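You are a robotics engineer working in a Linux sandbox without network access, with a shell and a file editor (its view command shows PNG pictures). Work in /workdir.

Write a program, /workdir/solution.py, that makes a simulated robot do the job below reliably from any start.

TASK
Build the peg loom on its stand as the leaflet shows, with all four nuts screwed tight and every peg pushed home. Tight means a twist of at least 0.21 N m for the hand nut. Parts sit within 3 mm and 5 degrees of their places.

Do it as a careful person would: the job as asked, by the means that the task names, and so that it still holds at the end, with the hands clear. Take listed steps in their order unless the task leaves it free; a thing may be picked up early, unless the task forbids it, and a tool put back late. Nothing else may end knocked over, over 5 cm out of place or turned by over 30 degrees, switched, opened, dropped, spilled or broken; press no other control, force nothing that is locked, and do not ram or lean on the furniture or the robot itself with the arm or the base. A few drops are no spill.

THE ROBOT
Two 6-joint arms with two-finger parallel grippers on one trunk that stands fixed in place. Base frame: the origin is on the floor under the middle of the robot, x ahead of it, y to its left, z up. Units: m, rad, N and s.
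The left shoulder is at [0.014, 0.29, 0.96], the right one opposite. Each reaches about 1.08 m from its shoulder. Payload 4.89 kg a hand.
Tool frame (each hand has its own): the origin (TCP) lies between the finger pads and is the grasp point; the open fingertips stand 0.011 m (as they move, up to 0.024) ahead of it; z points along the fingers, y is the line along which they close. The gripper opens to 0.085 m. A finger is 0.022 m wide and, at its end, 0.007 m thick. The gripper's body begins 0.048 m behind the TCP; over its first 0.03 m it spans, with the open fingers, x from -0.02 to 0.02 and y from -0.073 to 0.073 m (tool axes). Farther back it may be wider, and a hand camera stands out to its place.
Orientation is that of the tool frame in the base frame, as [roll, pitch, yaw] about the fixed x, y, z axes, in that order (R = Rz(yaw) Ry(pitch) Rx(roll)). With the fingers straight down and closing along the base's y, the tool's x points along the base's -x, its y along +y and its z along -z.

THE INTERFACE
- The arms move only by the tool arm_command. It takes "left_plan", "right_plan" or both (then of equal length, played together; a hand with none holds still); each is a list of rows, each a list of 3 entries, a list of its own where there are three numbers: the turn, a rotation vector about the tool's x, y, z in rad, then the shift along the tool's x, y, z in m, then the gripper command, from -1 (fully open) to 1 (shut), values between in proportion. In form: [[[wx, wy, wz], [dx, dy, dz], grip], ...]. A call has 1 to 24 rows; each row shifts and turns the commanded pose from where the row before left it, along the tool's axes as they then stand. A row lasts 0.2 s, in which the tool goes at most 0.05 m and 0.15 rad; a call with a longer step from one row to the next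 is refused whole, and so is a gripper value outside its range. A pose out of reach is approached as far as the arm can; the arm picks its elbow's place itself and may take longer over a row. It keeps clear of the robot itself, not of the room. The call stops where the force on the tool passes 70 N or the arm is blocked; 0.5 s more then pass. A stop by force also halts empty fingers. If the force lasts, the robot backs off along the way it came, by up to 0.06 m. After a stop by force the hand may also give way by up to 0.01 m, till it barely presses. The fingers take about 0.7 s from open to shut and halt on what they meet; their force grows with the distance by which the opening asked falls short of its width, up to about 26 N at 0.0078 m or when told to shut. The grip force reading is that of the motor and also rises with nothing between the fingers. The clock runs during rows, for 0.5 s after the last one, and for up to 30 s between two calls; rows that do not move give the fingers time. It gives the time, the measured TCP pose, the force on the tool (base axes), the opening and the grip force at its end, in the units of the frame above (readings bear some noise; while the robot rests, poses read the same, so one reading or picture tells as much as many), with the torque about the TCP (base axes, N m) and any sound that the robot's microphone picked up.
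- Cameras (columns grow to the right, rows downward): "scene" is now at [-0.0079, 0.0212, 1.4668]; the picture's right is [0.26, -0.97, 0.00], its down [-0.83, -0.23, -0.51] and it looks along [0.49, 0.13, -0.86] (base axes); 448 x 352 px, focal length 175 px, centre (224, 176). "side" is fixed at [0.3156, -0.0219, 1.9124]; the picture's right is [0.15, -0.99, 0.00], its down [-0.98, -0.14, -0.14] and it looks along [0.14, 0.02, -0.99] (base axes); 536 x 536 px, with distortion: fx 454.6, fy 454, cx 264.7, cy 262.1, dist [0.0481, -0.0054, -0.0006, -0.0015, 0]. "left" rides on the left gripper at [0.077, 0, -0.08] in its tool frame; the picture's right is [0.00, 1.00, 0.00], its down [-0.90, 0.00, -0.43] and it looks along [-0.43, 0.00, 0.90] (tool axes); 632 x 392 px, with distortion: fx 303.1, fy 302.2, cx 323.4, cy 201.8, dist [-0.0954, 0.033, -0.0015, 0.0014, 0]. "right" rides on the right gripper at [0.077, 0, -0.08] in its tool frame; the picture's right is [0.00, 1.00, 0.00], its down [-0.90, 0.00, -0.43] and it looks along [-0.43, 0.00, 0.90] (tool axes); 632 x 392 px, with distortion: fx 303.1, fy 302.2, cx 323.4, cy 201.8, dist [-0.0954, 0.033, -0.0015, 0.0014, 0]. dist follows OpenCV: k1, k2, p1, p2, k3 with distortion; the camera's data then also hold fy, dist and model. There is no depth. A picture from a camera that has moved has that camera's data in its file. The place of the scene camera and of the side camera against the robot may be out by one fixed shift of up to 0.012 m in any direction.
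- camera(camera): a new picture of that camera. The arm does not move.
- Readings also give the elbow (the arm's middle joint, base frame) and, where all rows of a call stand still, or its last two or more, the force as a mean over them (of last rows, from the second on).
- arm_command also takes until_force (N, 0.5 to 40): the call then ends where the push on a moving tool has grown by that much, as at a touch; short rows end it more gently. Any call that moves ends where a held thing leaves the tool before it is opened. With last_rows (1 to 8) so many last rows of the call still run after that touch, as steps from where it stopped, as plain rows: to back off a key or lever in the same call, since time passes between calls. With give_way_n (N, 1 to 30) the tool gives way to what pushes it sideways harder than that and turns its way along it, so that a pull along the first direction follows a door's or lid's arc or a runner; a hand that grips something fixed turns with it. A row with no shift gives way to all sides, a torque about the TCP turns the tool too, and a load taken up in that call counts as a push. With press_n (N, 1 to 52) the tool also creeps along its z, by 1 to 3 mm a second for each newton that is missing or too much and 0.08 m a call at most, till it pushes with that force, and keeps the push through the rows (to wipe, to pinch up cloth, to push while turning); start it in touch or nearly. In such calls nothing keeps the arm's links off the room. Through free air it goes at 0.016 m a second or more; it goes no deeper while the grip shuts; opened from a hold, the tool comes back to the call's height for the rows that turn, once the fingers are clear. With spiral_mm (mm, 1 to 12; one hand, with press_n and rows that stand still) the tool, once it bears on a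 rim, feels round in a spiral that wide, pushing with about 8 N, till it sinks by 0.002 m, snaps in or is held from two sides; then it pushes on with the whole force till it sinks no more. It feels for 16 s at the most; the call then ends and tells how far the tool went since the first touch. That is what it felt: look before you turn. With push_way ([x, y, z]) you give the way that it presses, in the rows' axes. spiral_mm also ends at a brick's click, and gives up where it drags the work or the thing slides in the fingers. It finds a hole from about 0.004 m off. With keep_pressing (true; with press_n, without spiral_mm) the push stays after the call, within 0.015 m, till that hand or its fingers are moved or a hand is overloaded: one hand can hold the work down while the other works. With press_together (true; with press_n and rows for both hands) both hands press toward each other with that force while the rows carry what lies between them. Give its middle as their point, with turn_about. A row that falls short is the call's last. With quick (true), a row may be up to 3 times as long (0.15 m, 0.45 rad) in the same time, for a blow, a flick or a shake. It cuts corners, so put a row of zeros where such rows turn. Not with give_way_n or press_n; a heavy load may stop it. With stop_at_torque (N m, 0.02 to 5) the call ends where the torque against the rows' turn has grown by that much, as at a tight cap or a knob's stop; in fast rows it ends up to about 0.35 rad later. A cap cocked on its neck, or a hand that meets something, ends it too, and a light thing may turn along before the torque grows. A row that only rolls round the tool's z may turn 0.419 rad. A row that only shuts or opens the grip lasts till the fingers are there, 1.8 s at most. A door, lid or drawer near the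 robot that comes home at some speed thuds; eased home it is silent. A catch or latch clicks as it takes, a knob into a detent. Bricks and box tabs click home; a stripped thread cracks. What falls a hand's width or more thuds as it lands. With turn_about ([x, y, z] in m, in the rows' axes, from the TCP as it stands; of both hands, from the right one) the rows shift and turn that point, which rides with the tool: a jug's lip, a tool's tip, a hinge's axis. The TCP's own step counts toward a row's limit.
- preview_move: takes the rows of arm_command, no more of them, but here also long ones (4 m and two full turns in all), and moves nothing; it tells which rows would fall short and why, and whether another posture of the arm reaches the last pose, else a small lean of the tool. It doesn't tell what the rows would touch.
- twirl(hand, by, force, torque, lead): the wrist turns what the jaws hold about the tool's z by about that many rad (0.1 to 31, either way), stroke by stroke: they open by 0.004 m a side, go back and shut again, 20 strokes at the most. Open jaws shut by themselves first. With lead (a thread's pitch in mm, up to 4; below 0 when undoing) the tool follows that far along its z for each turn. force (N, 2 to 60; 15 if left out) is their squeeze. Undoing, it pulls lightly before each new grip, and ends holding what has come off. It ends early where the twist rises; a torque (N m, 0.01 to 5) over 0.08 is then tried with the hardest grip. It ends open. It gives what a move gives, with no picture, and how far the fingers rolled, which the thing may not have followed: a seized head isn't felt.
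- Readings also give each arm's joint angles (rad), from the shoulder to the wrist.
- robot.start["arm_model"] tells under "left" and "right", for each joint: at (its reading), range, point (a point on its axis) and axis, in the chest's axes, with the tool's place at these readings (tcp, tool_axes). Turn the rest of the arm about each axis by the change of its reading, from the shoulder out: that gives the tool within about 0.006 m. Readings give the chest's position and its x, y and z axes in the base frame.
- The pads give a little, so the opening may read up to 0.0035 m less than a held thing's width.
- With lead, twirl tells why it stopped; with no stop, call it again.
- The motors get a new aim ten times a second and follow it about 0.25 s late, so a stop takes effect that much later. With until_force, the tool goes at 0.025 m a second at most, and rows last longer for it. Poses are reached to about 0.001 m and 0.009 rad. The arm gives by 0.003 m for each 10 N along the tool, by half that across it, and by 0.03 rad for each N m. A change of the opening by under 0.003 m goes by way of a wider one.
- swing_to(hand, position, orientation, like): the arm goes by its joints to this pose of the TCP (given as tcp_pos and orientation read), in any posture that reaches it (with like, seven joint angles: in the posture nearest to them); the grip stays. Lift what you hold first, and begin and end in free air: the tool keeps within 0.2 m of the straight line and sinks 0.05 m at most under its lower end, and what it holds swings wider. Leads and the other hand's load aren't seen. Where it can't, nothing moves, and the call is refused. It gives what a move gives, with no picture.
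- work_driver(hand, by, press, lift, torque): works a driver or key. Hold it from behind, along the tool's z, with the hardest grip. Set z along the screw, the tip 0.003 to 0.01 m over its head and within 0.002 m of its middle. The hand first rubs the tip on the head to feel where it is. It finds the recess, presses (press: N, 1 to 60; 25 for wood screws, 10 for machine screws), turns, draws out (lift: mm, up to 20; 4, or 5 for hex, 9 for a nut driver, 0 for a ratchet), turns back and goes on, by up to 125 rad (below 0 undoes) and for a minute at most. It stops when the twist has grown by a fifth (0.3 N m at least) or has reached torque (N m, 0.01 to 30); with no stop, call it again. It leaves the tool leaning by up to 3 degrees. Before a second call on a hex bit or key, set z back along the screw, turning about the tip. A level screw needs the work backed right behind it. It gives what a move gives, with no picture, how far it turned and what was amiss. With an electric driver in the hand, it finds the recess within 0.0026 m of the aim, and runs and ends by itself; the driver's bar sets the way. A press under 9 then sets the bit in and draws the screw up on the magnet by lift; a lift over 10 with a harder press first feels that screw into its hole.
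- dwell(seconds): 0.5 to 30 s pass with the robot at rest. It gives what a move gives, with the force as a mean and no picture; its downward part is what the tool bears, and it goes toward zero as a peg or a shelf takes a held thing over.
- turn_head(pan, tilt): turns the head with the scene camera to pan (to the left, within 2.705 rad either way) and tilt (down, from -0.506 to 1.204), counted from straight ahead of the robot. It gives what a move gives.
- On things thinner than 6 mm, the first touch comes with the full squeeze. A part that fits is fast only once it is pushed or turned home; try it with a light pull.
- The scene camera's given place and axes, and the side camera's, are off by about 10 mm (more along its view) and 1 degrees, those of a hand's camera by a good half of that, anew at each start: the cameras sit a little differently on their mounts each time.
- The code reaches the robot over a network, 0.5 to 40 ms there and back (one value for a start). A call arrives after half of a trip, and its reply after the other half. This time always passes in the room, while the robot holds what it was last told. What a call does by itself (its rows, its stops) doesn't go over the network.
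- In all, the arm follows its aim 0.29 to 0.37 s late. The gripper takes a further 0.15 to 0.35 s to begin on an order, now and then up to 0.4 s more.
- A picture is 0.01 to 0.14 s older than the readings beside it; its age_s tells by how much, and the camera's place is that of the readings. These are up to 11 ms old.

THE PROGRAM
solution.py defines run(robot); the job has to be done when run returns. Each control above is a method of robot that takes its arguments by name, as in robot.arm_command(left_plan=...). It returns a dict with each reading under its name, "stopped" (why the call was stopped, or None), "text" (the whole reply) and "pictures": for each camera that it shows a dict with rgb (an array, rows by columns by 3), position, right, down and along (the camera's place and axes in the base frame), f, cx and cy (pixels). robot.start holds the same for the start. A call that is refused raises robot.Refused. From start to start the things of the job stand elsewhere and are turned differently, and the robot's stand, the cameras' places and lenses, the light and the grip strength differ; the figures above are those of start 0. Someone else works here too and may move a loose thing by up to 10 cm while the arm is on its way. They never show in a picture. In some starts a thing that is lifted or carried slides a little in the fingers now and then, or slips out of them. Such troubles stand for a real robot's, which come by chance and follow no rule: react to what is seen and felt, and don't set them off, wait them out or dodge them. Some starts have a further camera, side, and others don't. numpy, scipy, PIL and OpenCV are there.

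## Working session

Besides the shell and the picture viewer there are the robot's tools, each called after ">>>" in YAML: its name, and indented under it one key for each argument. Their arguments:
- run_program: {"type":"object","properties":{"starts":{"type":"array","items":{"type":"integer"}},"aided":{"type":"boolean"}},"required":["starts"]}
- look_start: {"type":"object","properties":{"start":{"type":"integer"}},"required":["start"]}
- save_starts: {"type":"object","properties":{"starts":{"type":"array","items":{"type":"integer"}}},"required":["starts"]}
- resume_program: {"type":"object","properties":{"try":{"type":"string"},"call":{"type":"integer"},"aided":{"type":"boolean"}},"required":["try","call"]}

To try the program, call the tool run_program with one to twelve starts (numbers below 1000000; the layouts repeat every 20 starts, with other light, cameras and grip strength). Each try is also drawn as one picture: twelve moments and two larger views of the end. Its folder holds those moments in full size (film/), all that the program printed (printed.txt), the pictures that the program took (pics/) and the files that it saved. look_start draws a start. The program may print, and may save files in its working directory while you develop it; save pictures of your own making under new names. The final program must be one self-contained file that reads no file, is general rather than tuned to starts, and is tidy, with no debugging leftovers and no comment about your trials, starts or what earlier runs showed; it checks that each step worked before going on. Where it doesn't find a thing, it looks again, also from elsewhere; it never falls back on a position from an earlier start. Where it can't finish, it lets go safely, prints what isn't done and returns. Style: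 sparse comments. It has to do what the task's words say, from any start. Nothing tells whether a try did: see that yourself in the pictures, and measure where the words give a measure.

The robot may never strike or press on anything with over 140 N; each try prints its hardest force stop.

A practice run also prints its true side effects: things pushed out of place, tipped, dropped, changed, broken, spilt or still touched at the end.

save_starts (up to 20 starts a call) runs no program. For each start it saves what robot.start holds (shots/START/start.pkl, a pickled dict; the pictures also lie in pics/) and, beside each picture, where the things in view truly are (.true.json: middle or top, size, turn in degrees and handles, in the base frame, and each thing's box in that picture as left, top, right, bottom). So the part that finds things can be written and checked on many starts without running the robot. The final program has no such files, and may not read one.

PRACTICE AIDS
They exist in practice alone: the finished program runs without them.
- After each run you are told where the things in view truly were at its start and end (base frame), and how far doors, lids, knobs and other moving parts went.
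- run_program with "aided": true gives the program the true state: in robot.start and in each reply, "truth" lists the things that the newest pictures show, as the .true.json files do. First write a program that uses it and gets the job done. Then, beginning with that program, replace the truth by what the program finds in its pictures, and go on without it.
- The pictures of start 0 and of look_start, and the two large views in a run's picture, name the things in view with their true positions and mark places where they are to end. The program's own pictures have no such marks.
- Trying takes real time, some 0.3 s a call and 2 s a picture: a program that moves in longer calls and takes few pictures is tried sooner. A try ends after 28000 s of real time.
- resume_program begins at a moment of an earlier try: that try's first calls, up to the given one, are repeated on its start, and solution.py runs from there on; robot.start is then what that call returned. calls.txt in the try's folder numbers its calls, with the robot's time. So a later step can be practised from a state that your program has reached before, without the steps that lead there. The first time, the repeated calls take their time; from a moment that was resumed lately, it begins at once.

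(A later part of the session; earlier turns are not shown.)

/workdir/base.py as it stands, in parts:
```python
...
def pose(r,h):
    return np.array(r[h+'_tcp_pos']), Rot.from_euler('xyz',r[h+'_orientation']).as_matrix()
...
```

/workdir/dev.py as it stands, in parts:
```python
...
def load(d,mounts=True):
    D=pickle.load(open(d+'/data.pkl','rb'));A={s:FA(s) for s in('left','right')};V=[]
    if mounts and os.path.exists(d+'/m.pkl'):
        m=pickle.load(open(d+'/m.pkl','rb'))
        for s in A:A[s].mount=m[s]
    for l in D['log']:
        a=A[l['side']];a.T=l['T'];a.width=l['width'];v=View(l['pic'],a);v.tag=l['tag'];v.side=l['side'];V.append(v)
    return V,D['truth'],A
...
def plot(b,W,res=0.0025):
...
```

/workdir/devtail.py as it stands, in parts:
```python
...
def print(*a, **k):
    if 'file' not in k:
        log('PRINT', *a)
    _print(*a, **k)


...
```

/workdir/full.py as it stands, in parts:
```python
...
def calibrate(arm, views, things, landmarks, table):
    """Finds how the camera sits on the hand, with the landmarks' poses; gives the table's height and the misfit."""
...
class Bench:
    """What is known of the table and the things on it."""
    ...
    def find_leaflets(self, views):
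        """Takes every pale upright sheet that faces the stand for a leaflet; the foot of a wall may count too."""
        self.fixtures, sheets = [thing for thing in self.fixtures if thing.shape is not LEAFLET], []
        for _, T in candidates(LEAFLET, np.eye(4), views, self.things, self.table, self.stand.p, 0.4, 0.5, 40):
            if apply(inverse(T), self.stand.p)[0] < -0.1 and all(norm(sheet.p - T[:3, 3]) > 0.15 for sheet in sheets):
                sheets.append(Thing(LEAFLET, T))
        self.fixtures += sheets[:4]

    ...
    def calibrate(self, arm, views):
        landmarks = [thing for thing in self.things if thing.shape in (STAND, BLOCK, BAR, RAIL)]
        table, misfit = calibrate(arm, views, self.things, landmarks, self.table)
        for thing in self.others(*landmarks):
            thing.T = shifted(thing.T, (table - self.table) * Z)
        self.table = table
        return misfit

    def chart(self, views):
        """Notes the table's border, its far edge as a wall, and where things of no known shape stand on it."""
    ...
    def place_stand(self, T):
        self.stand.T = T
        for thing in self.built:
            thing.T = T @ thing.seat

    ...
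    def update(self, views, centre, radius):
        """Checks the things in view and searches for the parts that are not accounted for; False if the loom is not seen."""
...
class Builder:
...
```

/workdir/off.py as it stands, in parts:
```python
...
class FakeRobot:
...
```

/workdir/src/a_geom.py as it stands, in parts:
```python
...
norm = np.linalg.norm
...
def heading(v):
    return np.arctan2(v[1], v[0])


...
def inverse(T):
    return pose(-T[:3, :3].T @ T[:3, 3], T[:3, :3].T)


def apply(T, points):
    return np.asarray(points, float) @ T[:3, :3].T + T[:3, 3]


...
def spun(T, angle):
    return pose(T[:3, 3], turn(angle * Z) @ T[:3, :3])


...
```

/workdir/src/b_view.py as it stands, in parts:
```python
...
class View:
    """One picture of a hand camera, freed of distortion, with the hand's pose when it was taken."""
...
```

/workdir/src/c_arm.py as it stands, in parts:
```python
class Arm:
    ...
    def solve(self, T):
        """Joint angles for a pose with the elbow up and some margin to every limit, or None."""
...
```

View /workdir/runs/045_start135517/film.png

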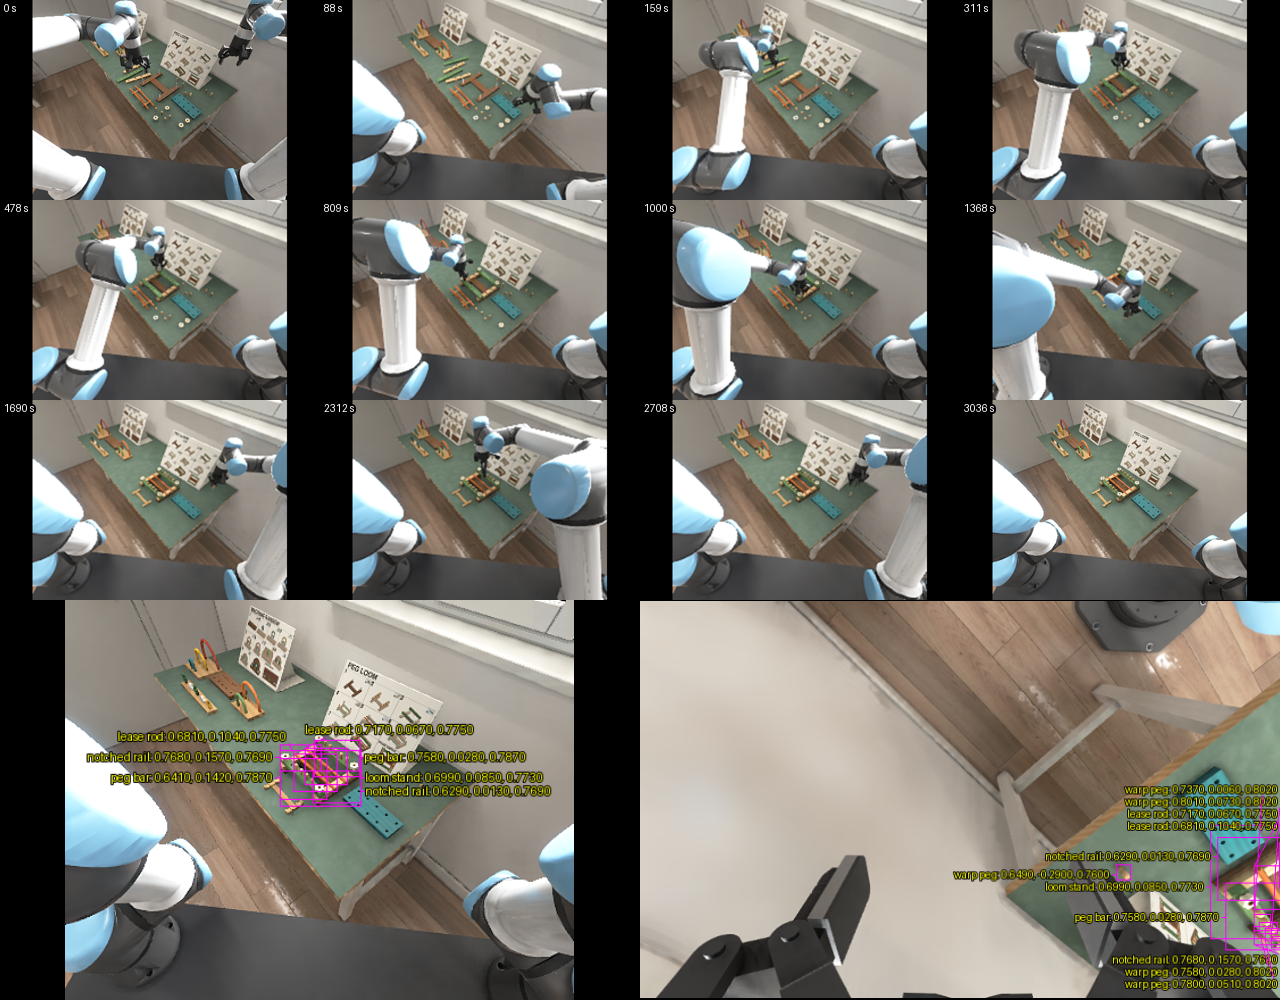

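```bash
cd /workdir; python - <<'E'
import glob,os,json
fs=sorted(glob.glob('runs/045_start135517/pics/*.json'),key=lambda f:int(os.path.basename(f).split('_')[0]))
fs=[f for f in fs if 'true' not in f]
print(len(fs), json.load(open(fs[-1])).keys())
for f in fs[-120:]:
    d=json.load(open(f)); print(os.path.basename(f)[:-5],[round(x,3) for x in d['position']],end=' | ')
E
echo; sed -n '750,850p;936,950p;1125,1185p' solution.py
```

```text
233 dict_keys(['position', 'right', 'down', 'along', 'f', 'cx', 'cy', 'fy', 'dist', 'model', 'age_s'])
993_right [0.602, -0.304, 1.075] | 995_right [0.609, -0.396, 1.033] | 998_right [0.547, -0.233, 1.032] | 1000_right [0.657, -0.023, 1.031] | 1002_right [0.598, 0.144, 1.032] | 1004_right [0.75, 0.153, 0.998] | 1022_right [0.603, -0.306, 1.077] | 1024_right [0.606, -0.396, 1.032] | 1026_right [0.547, -0.231, 1.032] | 1028_right [0.656, -0.021, 1.033] | 1030_right [0.599, 0.143, 1.032] | 1032_right [0.751, 0.151, 1.0] | 1052_right [0.606, -0.305, 1.079] | 1054_right [0.605, -0.398, 1.029] | 1056_right [0.549, -0.231, 1.032] | 1058_right [0.657, -0.022, 1.03] | 1060_right [0.599, 0.142, 1.032] | 1062_right [0.749, 0.15, 0.999] | 1081_right [0.603, -0.303, 1.075] | 1083_right [0.606, -0.397, 1.034] | 1086_right [0.548, -0.232, 1.032] | 1088_right [0.656, -0.022, 1.034] | 1090_right [0.599, 0.143, 1.031] | 1092_right [0.751, 0.153, 0.998] | 1111_right [0.604, -0.303, 1.077] | 1113_right [0.607, -0.398, 1.032] | 1115_right [0.549, -0.231, 1.031] | 1117_right [0.656, -0.021, 1.032] | 1119_right [0.598, 0.142, 1.032] | 1121_right [0.751, 0.149, 1.0] | 1142_right [0.603, -0.304, 1.078] | 1144_right [0.606, -0.396, 1.031] | 1146_right [0.549, -0.233, 1.031] | 1148_right [0.658, -0.022, 1.034] | 1150_right [0.598, 0.143, 1.031] | 1152_right [0.751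, 0.153, 0.999] | 1169_right [0.603, -0.306, 1.074] | 1171_right [0.605, -0.397, 1.034] | 1173_right [0.548, -0.232, 1.031] | 1175_right [0.657, -0.021, 1.032] | 1177_right [0.599, 0.143, 1.031] | 1179_right [0.751, 0.151, 0.999] | 1198_right [0.603, -0.304, 1.075] | 1200_right [0.607, -0.398, 1.032] | 1202_right [0.548, -0.231, 1.032] | 1204_right [0.656, -0.022, 1.032] | 1206_right [0.598, 0.143, 1.031] | 1208_right [0.75, 0.149, 0.998] | 1230_right [0.601, -0.303, 1.074] | 1232_right [0.608, -0.398, 1.032] | 1234_right [0.549, -0.232, 1.033] | 1237_right [0.657, -0.022, 1.031] | 1239_right [0.598, 0.145, 1.032] | 1241_right [0.75, 0.151, 1.001] | 1259_right [0.604, -0.304, 1.075] | 1261_right [0.606, -0.398, 1.033] | 1263_right [0.549, -0.231, 1.032] | 1265_right [0.654, -0.022, 1.031] | 1267_right [0.599, 0.143, 1.033] | 1269_right [0.75, 0.152, 1.001] | 1290_right [0.602, -0.306, 1.075] | 1292_right [0.606, -0.396, 1.032] | 1295_right [0.548, -0.233, 1.032] | 1297_right [0.655, -0.022, 1.032] | 1299_right [0.6, 0.144, 1.031] | 1301_right [0.751, 0.151, 0.998] | 1317_right [0.602, -0.305, 1.077] | 1319_right [0.606, -0.397, 1.031] | 1321_right [0.548, -0.23, 1.032] | 1323_right [0.656, -0.022, 1.032] | 1325_right [0.599, 0.143, 1.032] | 1327_right [0.751, 0.152, 0.998] | 1344_right [0.601, -0.307, 1.077] | 1346_right [0.607, -0.397, 1.031] | 1348_right [0.547, -0.233, 1.031] | 1351_right [0.654, -0.022, 1.031] | 1353_right [0.601, 0.143, 1.032] | 1355_right [0.749, 0.153, 1.001] | 1372_right [0.603, -0.305, 1.078] | 1374_right [0.605, -0.396, 1.028] | 1376_right [0.547, -0.231, 1.032] | 1378_right [0.657, -0.022, 1.032] | 1380_right [0.599, 0.143, 1.031] | 1382_right [0.75, 0.151, 1.001] | 1399_right [0.603, -0.307, 1.078] | 1401_right [0.607, -0.397, 1.031] | 1403_right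 [0.549, -0.231, 1.032] | 1405_right [0.656, -0.021, 1.032] | 1407_right [0.6, 0.144, 1.033] | 1409_right [0.75, 0.152, 0.997] | 1428_right [0.604, -0.302, 1.077] | 1430_right [0.605, -0.4, 1.032] | 1432_right [0.548, -0.23, 1.031] | 1434_right [0.658, -0.022, 1.031] | 1436_right [0.599, 0.143, 1.032] | 1438_right [0.75, 0.154, 0.998] | 1455_right [0.603, -0.308, 1.076] | 1457_right [0.605, -0.396, 1.032] | 1459_right [0.549, -0.231, 1.031] | 1461_right [0.656, -0.022, 1.031] | 1463_right [0.6, 0.143, 1.033] | 1465_right [0.752, 0.15, 0.999] | 1486_right [0.602, -0.306, 1.075] | 1488_right [0.606, -0.4, 1.035] | 1490_right [0.548, -0.231, 1.03] | 1492_right [0.655, -0.023, 1.032] | 1494_right [0.599, 0.144, 1.032] | 1496_right [0.749, 0.152, 0.998] | 1515_right [0.604, -0.304, 1.077] | 1517_right [0.606, -0.398, 1.031] | 1519_right [0.55, -0.231, 1.032] | 1521_right [0.658, -0.022, 1.032] | 1523_right [0.598, 0.143, 1.032] | 1525_right [0.752, 0.15, 0.999] | 1542_right [0.602, -0.308, 1.075] | 1545_right [0.607, -0.393, 1.032] | 1547_right [0.548, -0.232, 1.032] | 1549_right [0.656, -0.021, 1.033] | 1551_right [0.598, 0.143, 1.032] | 1553_right [0.752, 0.152, 1.0] | 
class Arm:
    def __init__(self, robot, side):
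        self.robot, self.side = robot, side
        model = robot.start['arm_model'][side]
        self.joints = [i for i, axis in enumerate(model['axis']) if any(axis)]
        self.home, self.limits, points, axes = (np.array(model[k])[self.joints] for k in ('at', 'range', 'point', 'axis'))
        chest = pose(robot.start['chest position'], np.array(robot.start['chest axes']).T)
        self.points = apply(chest, points)
        self.axes = axes / norm(axes, axis=1)[:, None] @ chest[:3, :3].T
        self.tip = chest @ pose(model['tcp'], np.array(model['tool_axes']).T)
        # The last joint is counted so that it grows as the hand rolls about its z.
        self.signs = np.r_[np.ones(5), np.sign(self.axes[5] @ self.tip[:3, 2])]
        self.axes, self.home, self.limits = self.axes * self.signs[:, None], self.home * self.signs, np.sort(self.limits * self.signs[:, None])
        self.park = pose(self.points[0] * (1, 1, 0) + (0.3, np.sign(self.points[0, 1]) * 0.18, HIGH), tool(0))
        self.mount, self.tone = np.zeros(6), table_tone(robot.start['pictures'][side]['rgb'])
        self.order = -1.0
        self.load, self.hold, self.grip_width = None, np.eye(4), 0.0
        self.read(robot.start)

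    def read(self, reply):
        get = lambda key: np.array(reply[f'{self.side}_{key}'], float)
        self.T = pose(get('tcp_pos'), Rotation.from_euler('xyz', get('orientation')).as_matrix())
        self.p, self.R = self.T[:3, 3], self.T[:3, :3]
        self.q = get('joint angles')[self.joints] * self.signs
        self.width, self.force, self.torque = float(get('width')), get('contact_force'), get('ft_torque')
        self.stopped = reply['stopped']
        if self.load:
            self.load.T = self.T @ self.hold

    @property
    def holding(self):
        return self.load is not None and self.width > max(self.grip_width - 0.0065, 0.004)

    def look(self):
        return View(self.robot.camera(camera=self.side)['pictures'][self.side], self)

    def distance(self, p):
        return norm((p - self.points[0])[:2])

    def chain(self, q):
        """The tool's pose and each joint's point and axis."""
        R, t, points, axes = np.eye(3), np.zeros(3), [], []
        for point, axis, angle in zip(self.points, self.axes, q - self.home):
            points.append(R @ point + t)
            axes.append(R @ axis)
            R = R @ turn(axis * angle)
            t = points[-1] - R @ point
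        return pose(t, R) @ self.tip, np.array(points), np.array(axes)

    def guess(self, T):
        q = self.home.copy()
        pan = wrap(heading(T[:3, 3] - self.points[0]) - heading(self.tip[:3, 3] - self.points[0]))
        level = turn(swing(T[:3, 2], -Z)) @ T[:3, 1]
        q[0] += pan * self.axes[0, 2]
        q[5] = wrap(q[5] + (heading(level) - heading(self.tip[:3, 1]) - pan) * self.axes[5, 2])
        return q

    def solve(self, T):
        """Joint angles for a pose with the elbow up and some margin to every limit, or None."""
        q = self.guess(T)
        for _ in range(25):
            now, points, axes = self.chain(q)
            error = np.r_[T[:3, 3] - now[:3, 3], rotvec(T[:3, :3] @ now[:3, :3].T)]
            if norm(error) < 5e-4:
                q[5] = wrap(q[5])
                inside = np.all(q > self.limits[:, 0] + 0.05) and np.all(q < self.limits[:, 1] - 0.05)
                return q if inside and 0.4 < q[4] < np.pi - 0.4 else None
            J = np.c_[np.cross(axes, now[:3, 3] - points), axes].T
            step = np.linalg.solve(J.T @ J + 1e-5 * np.eye(6), J.T @ error)
            q += step * min(1, 0.5 / np.abs(step).max())
            q[2] = np.clip(q[2], 0.22, self.limits[2, 1] - 0.06)
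        return None

    def reaches(self, *poses):
        """Whether the arm can go through these poses; near its body the robot itself is asked."""
        angles = [self.solve(T) for T in poses]
        if any(q is None for q in angles) or np.ptp([q[5] for q in angles]) > 2:
            return False
        if all(T[0, 3] > 0.4 and T[2, 2] < -0.9 for T in poses):
            return True
        high = [shifted(T, max(1.05 - T[2, 3], 0) * Z) for T in (self.T, poses[0])]
        way = self.line(*high, self.twist_to(angles[0]))
        way = high[:1] + way[::-len(way) // 6][::-1] + list(poses)
        short = self.robot.preview_move(**{self.side + '_plan': self.rows(way)}).get(self.side + ' hand would fall short')
        return all(int(row) <= len(way) - len(poses) for row in re.findall(r'\d+', (short or '').split('(')[0]))

    def line(self, A, B, twist=None, step=0.04):
        """Poses from A to B; twist picks the way round about the tool's axis."""
        lean = swing(A[:3, 2], B[:3, 2])
        roll = heading((turn(lean) @ A[:3, :3]).T @ B[:3, 0])
        if twist is not None:
            roll = twist + wrap(roll - twist)
        way = B[:3, 3] - A[:3, 3]
        n = int(max(norm(way) / step, np.hypot(norm(lean), roll) / 0.14)) + 1
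        return [pose(A[:3, 3] + way * t, turn(lean * t) @ A[:3, :3] @ turn(roll * t * Z)) for t in np.arange(1, n + 1) / n]

    def twist_to(self, q):
        """The roll about the tool's axis that keeps the wrist within its range on the way to q."""
        return -(q - self.q)[[0, 5]] @ np.sign(self.axes[[0, 5], 2])

    def rows(self, poses):


def arm_room(arm, T, tree, bench):
    """How far forearm and wrist stay from the table, the wall and the points of a tree; -1 for a pose out of reach."""
    q = arm.solve(T)
    if q is None or bench is None:
        return -1 if q is None else 1
    joints = np.r_[arm.chain(q)[1][2:], [T[:3, 3]]]
    links = np.linspace(joints[:2], joints[1:3], 8).reshape(-1, 3)
    wrist = np.r_[joints[1:4], joints[1:4] - 0.4 * np.diff(joints[1:], axis=0)]
    behind = (wrist[:, :2] @ bench.wall[:2] + bench.wall[2]).max()
    return min(links[:, 2].min() - bench.table - 0.1, tree.query(links)[0].min(initial=1) - 0.07, -behind - 0.1)


class Bench:
    def count_built(self, part, seat):
        self.loose.remove(part)
        self.built.append(part)
        part.seat, part.astray = seat, False

    def due(self):
        """The steps whose places are still empty."""
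        return [(shape, seat) for shape, seat in STEPS if not any(t.shape is shape and np.allclose(t.seat[:2, 3], seat[:2, 3]) for t in self.built)]

    def floor(self, obstacles):
        """Which cells of the table are free, on a grid along the stand's axes, and a function that gives the cells of points."""
        cell = lambda points: np.round(((points[..., :2] - self.stand.p[:2]) @ self.stand.T[:2, :2] + 0.7) / CELL).astype(np.int32)
        index = lambda points: tuple(np.moveaxis(cell(points).clip(0, 279), -1, 0))
        free = cv2.fillConvexPoly(np.zeros((280, 280), np.uint8), cell(self.border[:, 0])[:, ::-1].copy(), 1)
        free[index(np.r_[obstacles, self.clutter])] = 0
        return free, index

    def traps(self, part):
        """Whether a small part lies on the table between the stand's feet."""
        return not part.shape.long and (np.abs(apply(inverse(self.stand.T), part.p)) < (0.115, 0.09, 0.021)).all()

    def threaded(self, part):
        """The places along a beam, from its middle, at which a stud runs through it."""
        tips = apply(inverse(part.T) @ self.stand.T, np.c_[STUDS, np.full(4, 0.062)])
        reach = STUD_SPAN.get(part.shape, 1)
        return [x - np.sign(x) * 0.005 for x, y, z in tips if np.hypot(abs(x) - reach, y) < 0.006 and z * np.sign(part.T[2, 2]) > -0.009]

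    def escapes(self, part):
        """Ways of two legs on which the loom can slide away from a part; on the first it may sweep the part along."""
        x, y, _ = apply(inverse(self.stand.T), part.p)
        out = self.stand.T[:3, :3] @ (np.sign(x) * X if abs(y) < 0.1 else np.sign(y) * Y)
        free, index = self.floor(self.cloud(self.stand, *self.built, *filter(self.traps, self.loose)))
        free = cv2.erode(free, np.ones((int(0.21 / CELL) + 1, int(0.24 / CELL) + 1)))
        room = (cv2.distanceTransform(free, cv2.DIST_L2, 3) - cv2.distanceTransform(1 - free, cv2.DIST_L2, 3)) * CELL
        legs, share = grid(*[np.arange(-0.42, 0.43, 0.012)] * 2, (0.04, 0.06, 0.08, 0.1, 0.12)), np.linspace(0, 1, 40)[:, None, None]
        first, second = legs * (1, 1, 0), -legs[:, 2:] * out
        clear = room[index(self.stand.p + np.r_[share * first, first + share[::3] * second])]
        left_at = np.maximum((part.p - self.stand.p - first) @ out, 0.03) + legs[:, 2] - 0.03 * (not self.traps(part))
        costs = norm(first, axis=1) + 30 * np.maximum(0.02 - clear, 0).mean(0) + 10 * np.maximum(0.15 - left_at, 0)
        order = np.argsort(costs)
        order = order[((clear.min(0) >= min(clear[0, 0], 0.005)) & (left_at > 0.115))[order]]
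        return [(self.stand.p + first[i], self.stand.p + first[i] + second[i]) for i in order[:600:12]]

    def spots(self, part, R, tilt=0 * X):
        """Free places for a part to lie in this orientation, turned any way about the vertical, as penalties and poses.

        With a tilt, each pose is the one from which the part falls into the place about its lowest edge."""
        footprint = grid(np.linspace(-0.105, 0.105, 12), np.linspace(-0.118, 0.118, 12), [0])
        free, index = self.floor(np.concatenate([self.cloud(part)] + [apply(T, footprint) for T in self.track()]))
        room = cv2.distanceTransform(free, cv2.DIST_L2, 3) * CELL
        cells, yaws = grid(*[np.arange(-0.4, 0.41, 0.025)] * 2) + self.stand.p[:2], [turn(a * Z) for a in np.arange(12) * np.pi / 6]
        body = part.shape.cloud[::len(part.shape.cloud) // 24] @ R.T
        clear = np.array([room[index(cells[:, None] + (body @ yaw.T)[:, :2])].min(1) for yaw in yaws])
        penalties = 100 * np.maximum(0.07 - clear, 0) + 8 * norm(cells - part.p[:2], axis=1)
        order = np.argwhere(clear > 0.03)[np.argsort(penalties[clear > 0.03])]
        held = turn(tilt) @ R
        edge = part.shape.cloud[(part.shape.cloud @ held[2]).argmin()]
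        resting = pose([*(R @ edge - held @ edge)[:2], -held[2] @ edge], held)
        return [(penalties[i, j], pose([*cells[j], self.table], yaws[i]) @ resting) for i, j in np.r_[order[:24], order[24:2500:25]]]
```

```bash
cd /workdir; cat off.py; echo ------; cat dev.py; echo ------; cat mk.py; echo -----; cat scen.sh; ls shots | tr '\n' ' '; sed -n '258,322p;950,1124p' solution.py
```

```text
from dev import *
class FakeRobot:
    Refused=KeyError
    def __init__(s,start): s.start=dict(start,pictures={k:dict(rgb=np.full((40,40,3),99,np.uint8)) for k in('left','right')});s.previews=0
    def preview_move(s,**k): s.previews+=1;return {}
def state(run,n):
    fs=sorted(glob.glob('/workdir/runs/%s/state_*.pkl'%run));f=min(fs,key=lambda f:abs(int(f[-8:-4])-n))
    S=pickle.load(open(f,'rb'))
    def th(x):
        t=Thing(SH[x[0]],x[1]);t.seat=x[2];return t
    b=Builder(FakeRobot(S['start']))
    for a,(m,tone,order) in zip(b.arms,S['arms']):
        a.mount,a.tone,a.order=m,tone,order;a.T=a.park;a.p,a.R=a.T[:3,3],a.T[:3,:3];a.q=a.solve(a.T)
    b.arm=b.arms[S['arm']]
    B=b.bench=Bench.__new__(Bench)
    B.trail=[];B.table,B.clutter,B.border,B.stand=S['table'],S['clutter'],S['border'],th(S['stand'])
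    B.fixtures,B.loose,B.built=([th(x) for x in S[k]] for k in('fixtures','loose','built'))
    H=ConvexHull(B.border[:,0]);L=norm(np.diff(H.points[H.simplices],axis=1)[:,0],axis=1);B.wall=H.equations[np.argmax(L*(H.equations[:,0]>0.3))]
    c=B.clutter[B.clutter[:,2]<B.table+0.07]-0.04*Z;c=c[c[:,:2]@B.wall[:2]+B.wall[2]>-0.22];c=c[cKDTree(np.concatenate([t.cloud for t in [B.stand]+B.fixtures])[:,:2]).query(c[:,:2])[0]>0.09];B.tall=np.concatenate([c+z*Z for z in (0.16,0.22,0.28)])
    return b
Bench.note=lambda *a:None
------
import sys,glob,pickle,importlib,os,time
src=''.join(open(f).read() for f in sorted(glob.glob('/workdir/src/*.py')))
open('/workdir/full.py','w').write(src)
from full import *
import full
from mont import mont
_bal=View.balance
def _keep(self,rgb):
    self.rgb=rgb.astype(np.uint8);_bal(self,rgb)
if 'LEAN' not in os.environ: View.balance=_keep
np.set_printoptions(precision=4,suppress=True,linewidth=170)
DIRS=sorted(glob.glob('/workdir/runs/01[89]_start*'))
class FA:
    def __init__(s,side): s.side=side;s.mount=np.zeros(6);s.load=None;s.tone=np.array([-0.12,-0.13])
def load(d,mounts=True):
    D=pickle.load(open(d+'/data.pkl','rb'));A={s:FA(s) for s in('left','right')};V=[]
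    if mounts and os.path.exists(d+'/m.pkl'):
        m=pickle.load(open(d+'/m.pkl','rb'))
        for s in A:A[s].mount=m[s]
    for l in D['log']:
        a=A[l['side']];a.T=l['T'];a.width=l['width'];v=View(l['pic'],a);v.tag=l['tag'];v.side=l['side'];V.append(v)
    return V,D['truth'],A
def bgr(v): return v.rgb[:,:,::-1].astype(np.uint8).copy()
SH={s.name:s for s in (STAND,BLOCK,BAR,RAIL,ROD,NUT,PEG,LEAFLET,RACK)}
def known(d): return [Thing(SH[n],T) for n,T in pickle.load(open(d+'/k.pkl','rb'))]
def draw(fits,v,k=2,gain=1,crop=None):
    im=cv2.resize(bgr(v),None,fx=k,fy=k,interpolation=cv2.INTER_CUBIC);U=[]
    for f in fits:
        for e in f.edges:
            if e.view is not v: continue
            uv=v.project(apply(f.T,e.points));U.append(uv)
            for p,q,h,w in zip(uv,e.found,e.hit,e.weight):
                P=tuple(int(c) for c in ((p+0.5)*k-0.5)*16);Q=tuple(int(c) for c in ((p+(q-p)*gain+0.5)*k-0.5)*16)
                if gain>1 and w>0.3: cv2.line(im,P,Q,(255,0,255),1,cv2.LINE_AA,4)
                cv2.circle(im,P,16,(255,0,0) if h else (0,0,255),-1,cv2.LINE_AA,4)
    if crop:
        c=(v.project(fits[0].p)*k).astype(int);im=cv2.getRectSubPix(im,(crop,crop),tuple(map(float,c)))
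    return im
def plot(b,W,res=0.0025):
    m=Map(W,b.stand.p+[0,0.1,0],0.55,res,b.table+0.01)
    im=sum(v.sample(v.rgb,uv)*ok[...,None] for v,uv,ok in zip(W,m.uv,m.valid))/np.maximum(m.valid.sum(0),1)[...,None]
    im=im[:,:,::-1].astype(np.uint8).copy();px=lambda P:((np.asarray(P)[:,:2]-m.points[0,0,:2])/res).round().astype(np.int32)
    for t in b.things:
        for s in t.shape.solids: cv2.polylines(im,[cv2.convexHull(px(apply(t.T,s.corners)))],True,(0,0,255) if t in b.loose and t.upright else (255,0,255) if t in b.loose else (255,0,0),1)
    for p in px(b.clutter): cv2.circle(im,tuple(map(int,p)),0,(0,255,255))
    if b.border is not None: cv2.polylines(im,[px(b.border[:,0])],True,(0,255,255),1)
    return im.transpose(1,0,2)[::-1,::-1].copy()
def rv(run,n):
    "view, things, load of a logged run"
    d=pickle.load(open(glob.glob('/workdir/runs/%s/view_%04d.pkl'%(run,n))[0],'rb'))
    a=FA(d['side']);a.T=d['T'];a.width=d['width'];a.mount=d['mount'];a.tone=d['tone']
    pic=dict(d['pic']);pic['rgb']=cv2.imdecode(pic['rgb'],1)
    v=View(pic,a);v.truth=d['truth']
    things=[Thing(SH[s],T) for s,T in d['things'] or []]
    ld=d['load'] and min((t for t in things if t.shape.name==d['load'][0]),key=lambda t:norm(t.p-d['load'][1][:3,3]))
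    return v,things,ld
def views_of(run): return [int(f[-8:-4]) for f in sorted(glob.glob('/workdir/runs/%s/view_*.pkl'%run))]
------
import sys,glob
# mk.py [final] | mk.py [resume.pkl] [extra.py]
src=''.join(open(f).read() for f in sorted(glob.glob('/workdir/src/*.py')))
a=sys.argv[1:]
if a==['final']:
    import re
    src=re.sub(r"\n    def note\(self, \*args\):\n        pass\n","",src)
    src=''.join(l for l in src.splitlines(True) if 'self.note(' not in l)
else:
    res=[x for x in a if x.endswith('.pkl')];ex=[x for x in a if x.endswith('.py')]
    src+=open('/workdir/devtail.py').read()+'\nRESUME = %r\nEXTRA = None\n'%('/workdir/'+res[0] if res else None)
    if ex: src+=open(ex[0]).read()
open('/workdir/solution.py','w').write(src)
compile(src,'solution.py','exec');print(len(src.splitlines()),'lines')
-----
#!/bin/bash
# scen.sh 'dict text'
python - "$1" <<'P'
import sys
open('/tmp/hook.py','w').write('\nSCENARIOS = %r\n'%('SCEN = '+sys.argv[1])+open('/workdir/x5.py').read())
P
python mk.py /tmp/hook.py
0 1 10 100 101 102 103 104 105 106 107 108 109 11 110 111 112 113 114 115 116 117 118 119 12 13 14 15 16 17 18 19 2 3 4 5 6 7 8 9 
KIT = {RAIL: 2, BAR: 2, ROD: 2, NUT: 4, PEG: 10}
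ENTRY = {RAIL: 0.045, BAR: 0.027, NUT: 0.009, ROD: 0.009, PEG: 0.013}
PUSH = {RAIL: 8, BAR: 8, NUT: 4, ROD: 6, PEG: 8}
HOME = {RAIL: 0.011, BAR: 0.011, NUT: 0.0079, ROD: 0.006, PEG: 0.0025}
HUES = {RAIL: ['pine'], BAR: ['green'], NUT: ['ivory', 'brass'], ROD: ['orange'], PEG: ['tan']}
STUD_SPAN = {RAIL: 0.082, BAR: 0.1}
NUT_SEAT, THREAD, PITCH, FACET = 0.065, 0.0076, 0.00125, np.pi / 6
TWIST_AIM, TWIST_LEAST = 0.3, 0.24
ACROSS = turn(np.pi / 2 * Z)
STEPS = ([(RAIL, pose([0, y, 0.029])) for y in (0.1, -0.1)] + [(BAR, pose([x, 0, 0.047], ACROSS)) for x in (0.082, -0.082)]
         + [(NUT, pose([x, y, NUT_SEAT])) for x, y in STUDS] + [(ROD, pose([x, 0, 0.035], ACROSS)) for x in (0.026, -0.026)]
         + [(PEG, pose([x, y, 0.0625])) for x in (0.082, -0.082) for y in PEG_HOLES])

HIGH, WRIST_STEP, CELL = 1.15, 0.009, 0.005
CAMERA, GAZE = np.array([0.077, 0, -0.08]), np.array([-0.43, 0, 0.903])
VANTAGES = ((0, 0.3, 0, 0.34), (1.3, 0.1, 0.05, 0.31), (-1.3, 0.1, -0.05, 0.31), (-1.3, 0.35, 0.08, 0.26), (0, -0.2, -0.08, 0.26), (0, 0.1, 0.07, 0.21),
            (1.3, 0.35, -0.08, 0.27), (0.6, 0, 0, 0.36), (-0.6, 0, 0, 0.36), (0, -0.3, 0.08, 0.33), (2.4, 0.5, 0, 0.3), (-2.4, 0.5, 0, 0.3))
CLOSE_VANTAGES = [(yaw, pitch, 0, 0.22) for pitch in (0.1, -0.15, 0.4) for yaw in (-0.7, 0.8, 2.3, -2.2)]


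COLOURS = {
    'table': lambda red, blue, light: ramp(np.hypot(red, blue), 0.09, 0.05),
    'warm': lambda red, blue, light: ramp(red, 0.05, 0.11) * ramp(red - blue, -0.08, -0.02),
    'pale': lambda red, blue, light: ramp(red, 0.04, 0.09) * ramp(light * np.exp(-red), 0.65, 0.95),
    'green': lambda red, blue, light: ramp(blue, -0.05, -0.11) * ramp(red, 0.08, 0.02),
    'tan': lambda red, blue, light: ramp(red - blue, 0.2, 0.3) * ramp(red, 0.06, 0.12) * ramp(red + blue, 0.24, 0.17),
    'pine': lambda red, blue, light: ramp(red, 0.05, 0.1) * ramp(red + blue, 0.26, 0.19),
    'ivory': lambda red, blue, light: ramp(red, 0.05, 0.1) * ramp(red - blue, 0.38, 0.26) * ramp(light, 0.7, 1),
    'brass': lambda red, blue, light: ramp(red, 0.12, 0.2) * ramp(red + blue, -0.1, -0.25),
    'orange': lambda red, blue, light: ramp(red, 0.2, 0.3) * ramp(0.4 * red - blue, 0.36, 0.44),
    'teal': lambda red, blue, light: ramp(red - blue, -0.15, -0.3),
}


def table_tone(rgb):
    """The table's colour for a camera: the greenest of those that fill a good part of its picture."""
    soft = cv2.GaussianBlur(np.float32(rgb), (0, 0), 0.8)[::4, ::4] + 6
    hue = np.log(soft[..., ::2] / soft[..., 1:2])[soft[..., 1] > 40]
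    counts, red, blue = np.histogram2d(*hue.T, bins=60, range=[(-0.6, 0.6)] * 2)
    share = ndimage.uniform_filter(counts, 3)
    i, j = min(np.argwhere((share == ndimage.maximum_filter(share, 5)) & (share > 0.15 * share.max())), key=sum)
    return np.array([red[i], blue[j]]) + 0.01


class View:
    """One picture of a hand camera, freed of distortion, with the hand's pose when it was taken."""

    def __init__(self, picture, arm):
        self.arm, self.hand, self.width = arm, arm.T, arm.width
        u, _, vt = np.linalg.svd(np.array([picture[k] for k in ('right', 'down', 'along')]).T)
        self.given = pose(picture['position'], u @ vt)
        self.K = np.array([[picture['f'], 0, picture['cx']], [0, picture.get('fy', picture['f']), picture['cy']], [0, 0, 1]])
        rgb = np.ascontiguousarray(picture['rgb'], np.float32)
        self.size = rgb.shape[1::-1]
        maps = cv2.initUndistortRectifyMap(self.K, np.array(picture.get('dist', np.zeros(5)), float), None, self.K, self.size, cv2.CV_32FC1)
        self.remount(arm.mount)
        self.blank_fingers()
        self.balance(cv2.remap(rgb, *maps, cv2.INTER_CUBIC, borderMode=cv2.BORDER_REPLICATE).clip(0, 255))

    def blank_fingers(self):
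        self.blind = np.full(self.size[::-1], 9, np.uint8)
        self.blind[3:-3, 3:-3] = 0
        for low, high in hand_boxes(self.width)[:8]:
            self.paint(self.blind, apply(self.hand, grid(*zip(low, high))), 9, 5 if self.arm.mount.any() else 25)
class Bench:
    """What is known of the table and the things on it."""

    def __init__(self, views):
        centre = np.mean([view.onto(view.K[:2, 2], HIGH - 0.4) for view in views], axis=0)
        self.table = min(np.arange(HIGH - 0.6, HIGH - 0.25, 0.01), key=lambda z: self.discord(views, centre, z))
        self.stand, self.fixtures, self.loose, self.built = None, [], [], []
        self.clutter = self.tall = np.zeros((0, 3))
        self.border, self.wall, self.trail = None, -Z, []
        for shape, count, least in ((STAND, 1, 0.55), (BLOCK, 1, 0.55), (BAR, 2, 0.5), (RAIL, 2, 0.55)):
            for _, T in candidates(shape, shape.rests[0], views, self.things, self.table, centre, 0.58, least):
                thing = Thing(shape, T)
                same = [other for other in self.things if other.shape is shape]
                if len(same) == count or any(norm(other.p - thing.p) < 0.025 for other in same):
                    continue
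                if shape is STAND:
                    self.stand = thing
                else:
                    (self.loose if shape in KIT else self.fixtures).append(thing)
            if self.stand is None:
                raise Trouble('the stand is not in sight')
        self.find_leaflets(views)

    def find_leaflets(self, views):
        """Takes every pale upright sheet that faces the stand for a leaflet; the foot of a wall may count too."""
        self.fixtures, sheets = [thing for thing in self.fixtures if thing.shape is not LEAFLET], []
        for _, T in candidates(LEAFLET, np.eye(4), views, self.things, self.table, self.stand.p, 0.4, 0.5, 40):
            if apply(inverse(T), self.stand.p)[0] < -0.1 and all(norm(sheet.p - T[:3, 3]) > 0.15 for sheet in sheets):
                sheets.append(Thing(LEAFLET, T))
        self.fixtures += sheets[:4]

    @staticmethod
    def discord(views, centre, z):
        area = Map(views, centre, 0.45, 0.008, z)
        mean, several = area.mean('table'), area.valid.sum(0) > 1
        return ((list(area.layers('table')) - mean) ** 2 * area.valid).sum(0)[several].sum() / (mean * area.valid.sum(0))[several].sum()

    @property
    def things(self):
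        return [self.stand] * (self.stand is not None) + self.fixtures + self.built + self.loose

    def others(self, *things):
        return [thing for thing in self.things if thing not in things]

    def cloud(self, *without):
        return np.concatenate([thing.cloud for thing in self.others(*without)] + [self.tall])

    def missing(self, shape):
        return KIT[shape] - sum(thing.shape is shape for thing in self.built + self.loose)

    def calibrate(self, arm, views):
        landmarks = [thing for thing in self.things if thing.shape in (STAND, BLOCK, BAR, RAIL)]
        table, misfit = calibrate(arm, views, self.things, landmarks, self.table)
        for thing in self.others(*landmarks):
            thing.T = shifted(thing.T, (table - self.table) * Z)
        self.table = table
        return misfit

    def chart(self, views):
        """Notes the table's border, its far edge as a wall, and where things of no known shape stand on it."""
        area = Map(views, self.stand.p, 0.7, 0.006, self.table + 0.005, self.things, self.table)
        bare = area.most('table') > 0.5
        labels = ndimage.label(ndimage.binary_opening(bare, iterations=2) | ~area.seen & (ndimage.distance_transform_edt(~bare) < 6))[0]
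        top = bare & (labels == np.bincount(labels[bare & (labels > 0)]).argmax())
        self.border = cv2.convexHull(area.points[top][:, :2].copy())
        hull = ConvexHull(self.border[:, 0])
        lengths = norm(np.diff(hull.points[hull.simplices], axis=1)[:, 0], axis=1)
        self.wall = hull.equations[np.argmax(lengths * (hull.equations[:, 0] > 0.3))]
        inside = cv2.fillConvexPoly(np.zeros(bare.shape, np.uint8), cv2.convexHull(np.argwhere(top)[:, ::-1].astype(np.int32)), 1)
        strange = ndimage.binary_opening(ndimage.binary_erosion(inside, iterations=3) & area.seen & ~bare, np.ones((6, 6)))
        cells = area.points[::2, ::2][strange[::2, ::2]]
        self.clutter = np.concatenate([cells + z * Z for z in (0.04, 0.11)])
        # What stands by itself near the wall may be as tall as a leaflet.
        known = cKDTree(np.concatenate([thing.cloud for thing in [self.stand] + self.fixtures])[:, :2])
        back = (cells[:, :2] @ self.wall[:2] + self.wall[2] > -0.22) & (known.query(cells[:, :2])[0] > 0.09)
        self.tall = np.concatenate([cells[back] + z * Z for z in (0.16, 0.22, 0.28)])

    def measure_loom(self, views, reach=0.005):
        """Fits the stand with all that is built on it as one body."""
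        solids = STAND.solids + [s.moved(t.seat) for t in self.built for s in t.shape.solids if t.shape is not NUT]
        others = self.others(self.stand, *(t for t in self.built if t.shape is not NUT))
        loom, fits = Shape('loom', 'warm', solids), []
        for shift in grid((0, 0.01, -0.01), (0, 0.01, -0.01), [0]):
            fits.append(Fit(Thing(loom, self.stand.T @ pose(shift)), views, others, FLAT, reach))
            if fits[-1].weakest() > 0.4:
                break
        fit = max(fits, key=Fit.weakest)
        if fit.quality < 0.45 or fit.weakest() < 0.25:
            return False
        self.place_stand(fit.T)
        return True

    def place_stand(self, T):
        self.stand.T = T
        for thing in self.built:
            thing.T = T @ thing.seat

    def locate_loom(self, views):
        """Measures the loom, and searches for it nearby if it is not where it was; False if it is not found."""
        old, others = self.stand.T, self.others(self.stand, *self.built)
        if self.measure_loom(views, 0.008):
            return True
        for _, T in candidates(STAND, STAND.rests[0], views, others, self.table, self.stand.p, 0.2, 0.1, 4):
            self.place_stand(T if T[:3, 0] @ old[:3, 0] > 0 else spun(T, np.pi))
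            if self.measure_loom(views, 0.012):
                return True
        self.place_stand(old)
        return False

    def update(self, views, centre, radius):
        """Checks the things in view and searches for the parts that are not accounted for; False if the loom is not seen."""
        sight = lambda thing: sorted((v for v in views if v.shows(thing) > 0.6), key=lambda v: norm(v.p - thing.p))[:4]
        located = bool(sight(self.stand)) and self.locate_loom(sight(self.stand))
        self.loose = [thing for thing in self.loose if not thing.astray]
        for thing in self.loose[:]:
            if sight(thing):
                fit = best_fit(thing, sight(thing), self.others(thing))
                if fit.good:
                    thing.T = fit.T
                elif fit.count > 20:
                    self.loose.remove(thing)
        for shape, seat in self.due():
            part = Thing(shape, self.stand.T @ seat)
            if self.missing(shape) > 0 and sight(part) and not any(overlap(thing, part) for thing in self.loose):
                fit = best_fit(part, sight(part), self.others(self.stand), reach=0.003)
                part.T = fit.T
                self.loose += [part] * bool(fit.good and self.fills(part, seat))
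        for shape in KIT:
            if self.missing(shape) > 0:
                others = [thing for thing in self.things if thing.shape is not RACK or shape is not ROD]
                fits = find(shape, views, others, self.table, centre, radius, 2 * self.missing(shape) + 4)
                for fit in [fit for fit in fits if self.plausible(Thing(shape, fit.T), views)][:self.missing(shape)]:
                    self.loose.append(Thing(shape, fit.T))
                    self.clutter = self.clutter[cKDTree(self.loose[-1].cloud[:, :2]).query(self.clutter[:, :2])[0] > 0.02]
            rods = [thing for thing in self.loose if thing.shape is ROD and thing.p[2] > self.table + 0.012]
            if len(rods) == 2 and abs(rods[0].axis @ rods[1].axis) > 0.99 and norm(rods[0].p - rods[1].p) < 0.06:
                rack = Thing(RACK, pose([*(rods[0].p + rods[1].p)[:2] / 2, self.table], rods[0].T[:3, :3]))
                self.fixtures = [thing for thing in self.fixtures if thing.shape is not RACK] + [rack]
        return located

    def plausible(self, part, views):
        """Whether a part can lie there: on the table, not inside another thing and, if a rod, with its colour."""
        if gaps(self.stand.T, STAND.boxes, part.cloud).min() < -0.004 or any(overlap(thing, part) for thing in self.loose + self.built):
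            return False
        core = part.p + np.outer(np.linspace(-0.1, 0.1, 20), part.axis)
        orange = part.shape is not ROD or any(view.sample(view.mask('orange'), view.project(core)).mean() > 0.3 for view in views)
        return orange and self.open_to_parts(part.p[None])[0]

    def open_to_parts(self, points, margin=0.015):
        """Which points are over the table and not under or behind a leaflet."""
        planes = ConvexHull(self.border[:, 0]).equations
        allowed = (points[:, :2] @ planes[:, :2].T + planes[:, 2]).max(1) < margin
        for sheet in (thing for thing in self.fixtures if thing.shape is LEAFLET):
            x, y, _ = apply(inverse(sheet.T), points).T
            allowed &= (x < -0.002) | (x > 0.4) | (np.abs(y) > 0.225)
        return allowed

    def find_astray(self, shape, views, centre):
        clutter = cKDTree(self.clutter[:, :2])
        allowed = lambda points: self.open_to_parts(points, -0.01) & (clutter.query(points[:, :2])[0] > 0.02)
        return find_astray(shape, views, self.things, self.table, centre, allowed)

    def fills(self, part, seat):
        target = Thing(part.shape, self.stand.T @ seat)
        error = (part.p - target.p) * ((0.6, 0.6, 0.2) if part.shape is NUT else 1)
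        return norm(error) < 0.0025 and part.upright and abs(part.axis @ target.axis) > (0.98 if part.shape is NUT else 0.997)

    def in_the_way(self, part):
        return part.astray or any((np.abs(apply(inverse(T), part.cloud)[:, :2]) < (0.098, 0.117)).all(1).any() for T in self.track())

    def track(self):
        """The stand's pose, and its poses on the way back if it has been slid aside."""
        places = self.trail + [self.stand.p]
        return [self.stand.T] + [pose(p, self.stand.T[:3, :3]) for a, b in zip(places, places[1:]) for p in np.linspace(a, b, 12)]
```

>>> save_starts:
  starts: [135517]

```text
shots/135517: start.pkl, pics/000_scene.true.json, pics/000_right.true.json, pics/000_left.true.json, pics/000_side.true.json
```

```bash
cd /workdir; cat > rep.py <<'E'
from off import *
import json
from PIL import Image
def pics(run):
    fs=[f for f in glob.glob('runs/%s/pics/*.json'%run) if 'true' not in f and not os.path.basename(f).startswith('000')]
    return sorted(fs,key=lambda f:int(os.path.basename(f).split('_')[0]))
def rebuild(run,start,nprep=20):
    st=pickle.load(open('shots/%d/start.pkl'%start,'rb'))
    r=FakeRobot(st);r.start=st;b=Builder(r);A=dict(left=b.arms[0],right=b.arms[1]);rel={}
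    cam=lambda p:pose(p['position'],np.array([p[k] for k in('right','down','along')]).T)
    for s,a in A.items(): rel[s]=inverse(cam(st['pictures'][s]))@a.T
    def view(f):
        p=json.load(open(f));p['rgb']=np.array(Image.open(f[:-4]+'png').convert('RGB'));a=A[f[:-5].split('_')[-1]]
        a.T=cam(p)@rel[a.side];a.width=0.085
        return View(p,a)
    F=pics(run);views=[view(f) for f in F[:6]]
    b.bench=B=Bench(views);i=6
    for a in b.arms:
        n=0
        while n<7 and a.side in F[i]: views.append(view(F[i]));i+=1;n+=1
        print(a.side,n,B.calibrate(a,[v for v in views if v.arm is a]))
    B.find_leaflets(views);B.chart(views);B.update(views,B.stand.p,0.5);B.chart(views)
    if sorted((0.082,-0.082),key=lambda x:-norm(apply(B.stand.T,x*X)[:2]))[0]<0: B.place_stand(spun(B.stand.T,np.pi))
    for a in b.arms: a.T=a.park;a.p,a.R=a.T[:3,3],a.T[:3,:3];a.q=a.solve(a.T)
    b.arm=b.arms[1]
    return b,views,view,F
if __name__=='__main__':
    b,views,view,F=rebuild('045_start135517',135517)
    for t in b.bench.things: print(t.shape.name,t.p,round(np.degrees(heading(t.T[:3,0]))))
    cv2.imwrite('v/a.png',cv2.resize(plot(b.bench,views),None,fx=2,fy=2))
    print(len(b.bench.tall),b.bench.wall)
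E
time python rep.py
```

```text
left 7 0.24546349089736938
right 7 0.20614458560227605
stand [0.7018 0.0865 0.7399] -43
block [ 0.5361 -0.1144  0.7399] 45
leaflet [ 0.8296 -0.0531  0.7399] -39
leaflet [ 0.5896 -0.3731  0.7399] -136
rack [0.5739 0.2021 0.7399] 45
bar [0.7971 0.3405 0.7489] 136
bar [0.9905 0.3323 0.7489] 123
rail [0.7695 0.2648 0.7489] 122
rail [0.8975 0.3288 0.7489] 135
rod [0.5896 0.1866 0.7579] 45
rod [0.5581 0.2177 0.7579] 45
nut [ 0.4189 -0.1219  0.7489] -7
nut [0.5002 0.0124 0.7489] -8
nut [ 0.3828 -0.0825  0.7489] 18
nut [0.4169 0.08   0.7489] -13
peg [ 0.6445 -0.2971  0.7594] 1
peg [ 0.4288 -0.0089  0.7594] -1
peg [0.4513 0.043  0.7594] -6
peg [ 0.6281 -0.1476  0.7594] 1
peg [ 0.6345 -0.11    0.7594] 1
peg [0.4085 0.02   0.7594] 5
peg [ 0.7214 -0.0934  0.7594] -1
peg [ 0.7699 -0.0468  0.7594] -26
peg [ 0.6761 -0.2626  0.7594] 4
peg [0.4765 0.0843 0.7594] -3
249 [ 0.7107 -0.7035 -0.8735]
real	0m31.781s
user	0m30.255s
sys	0m0.701s
```

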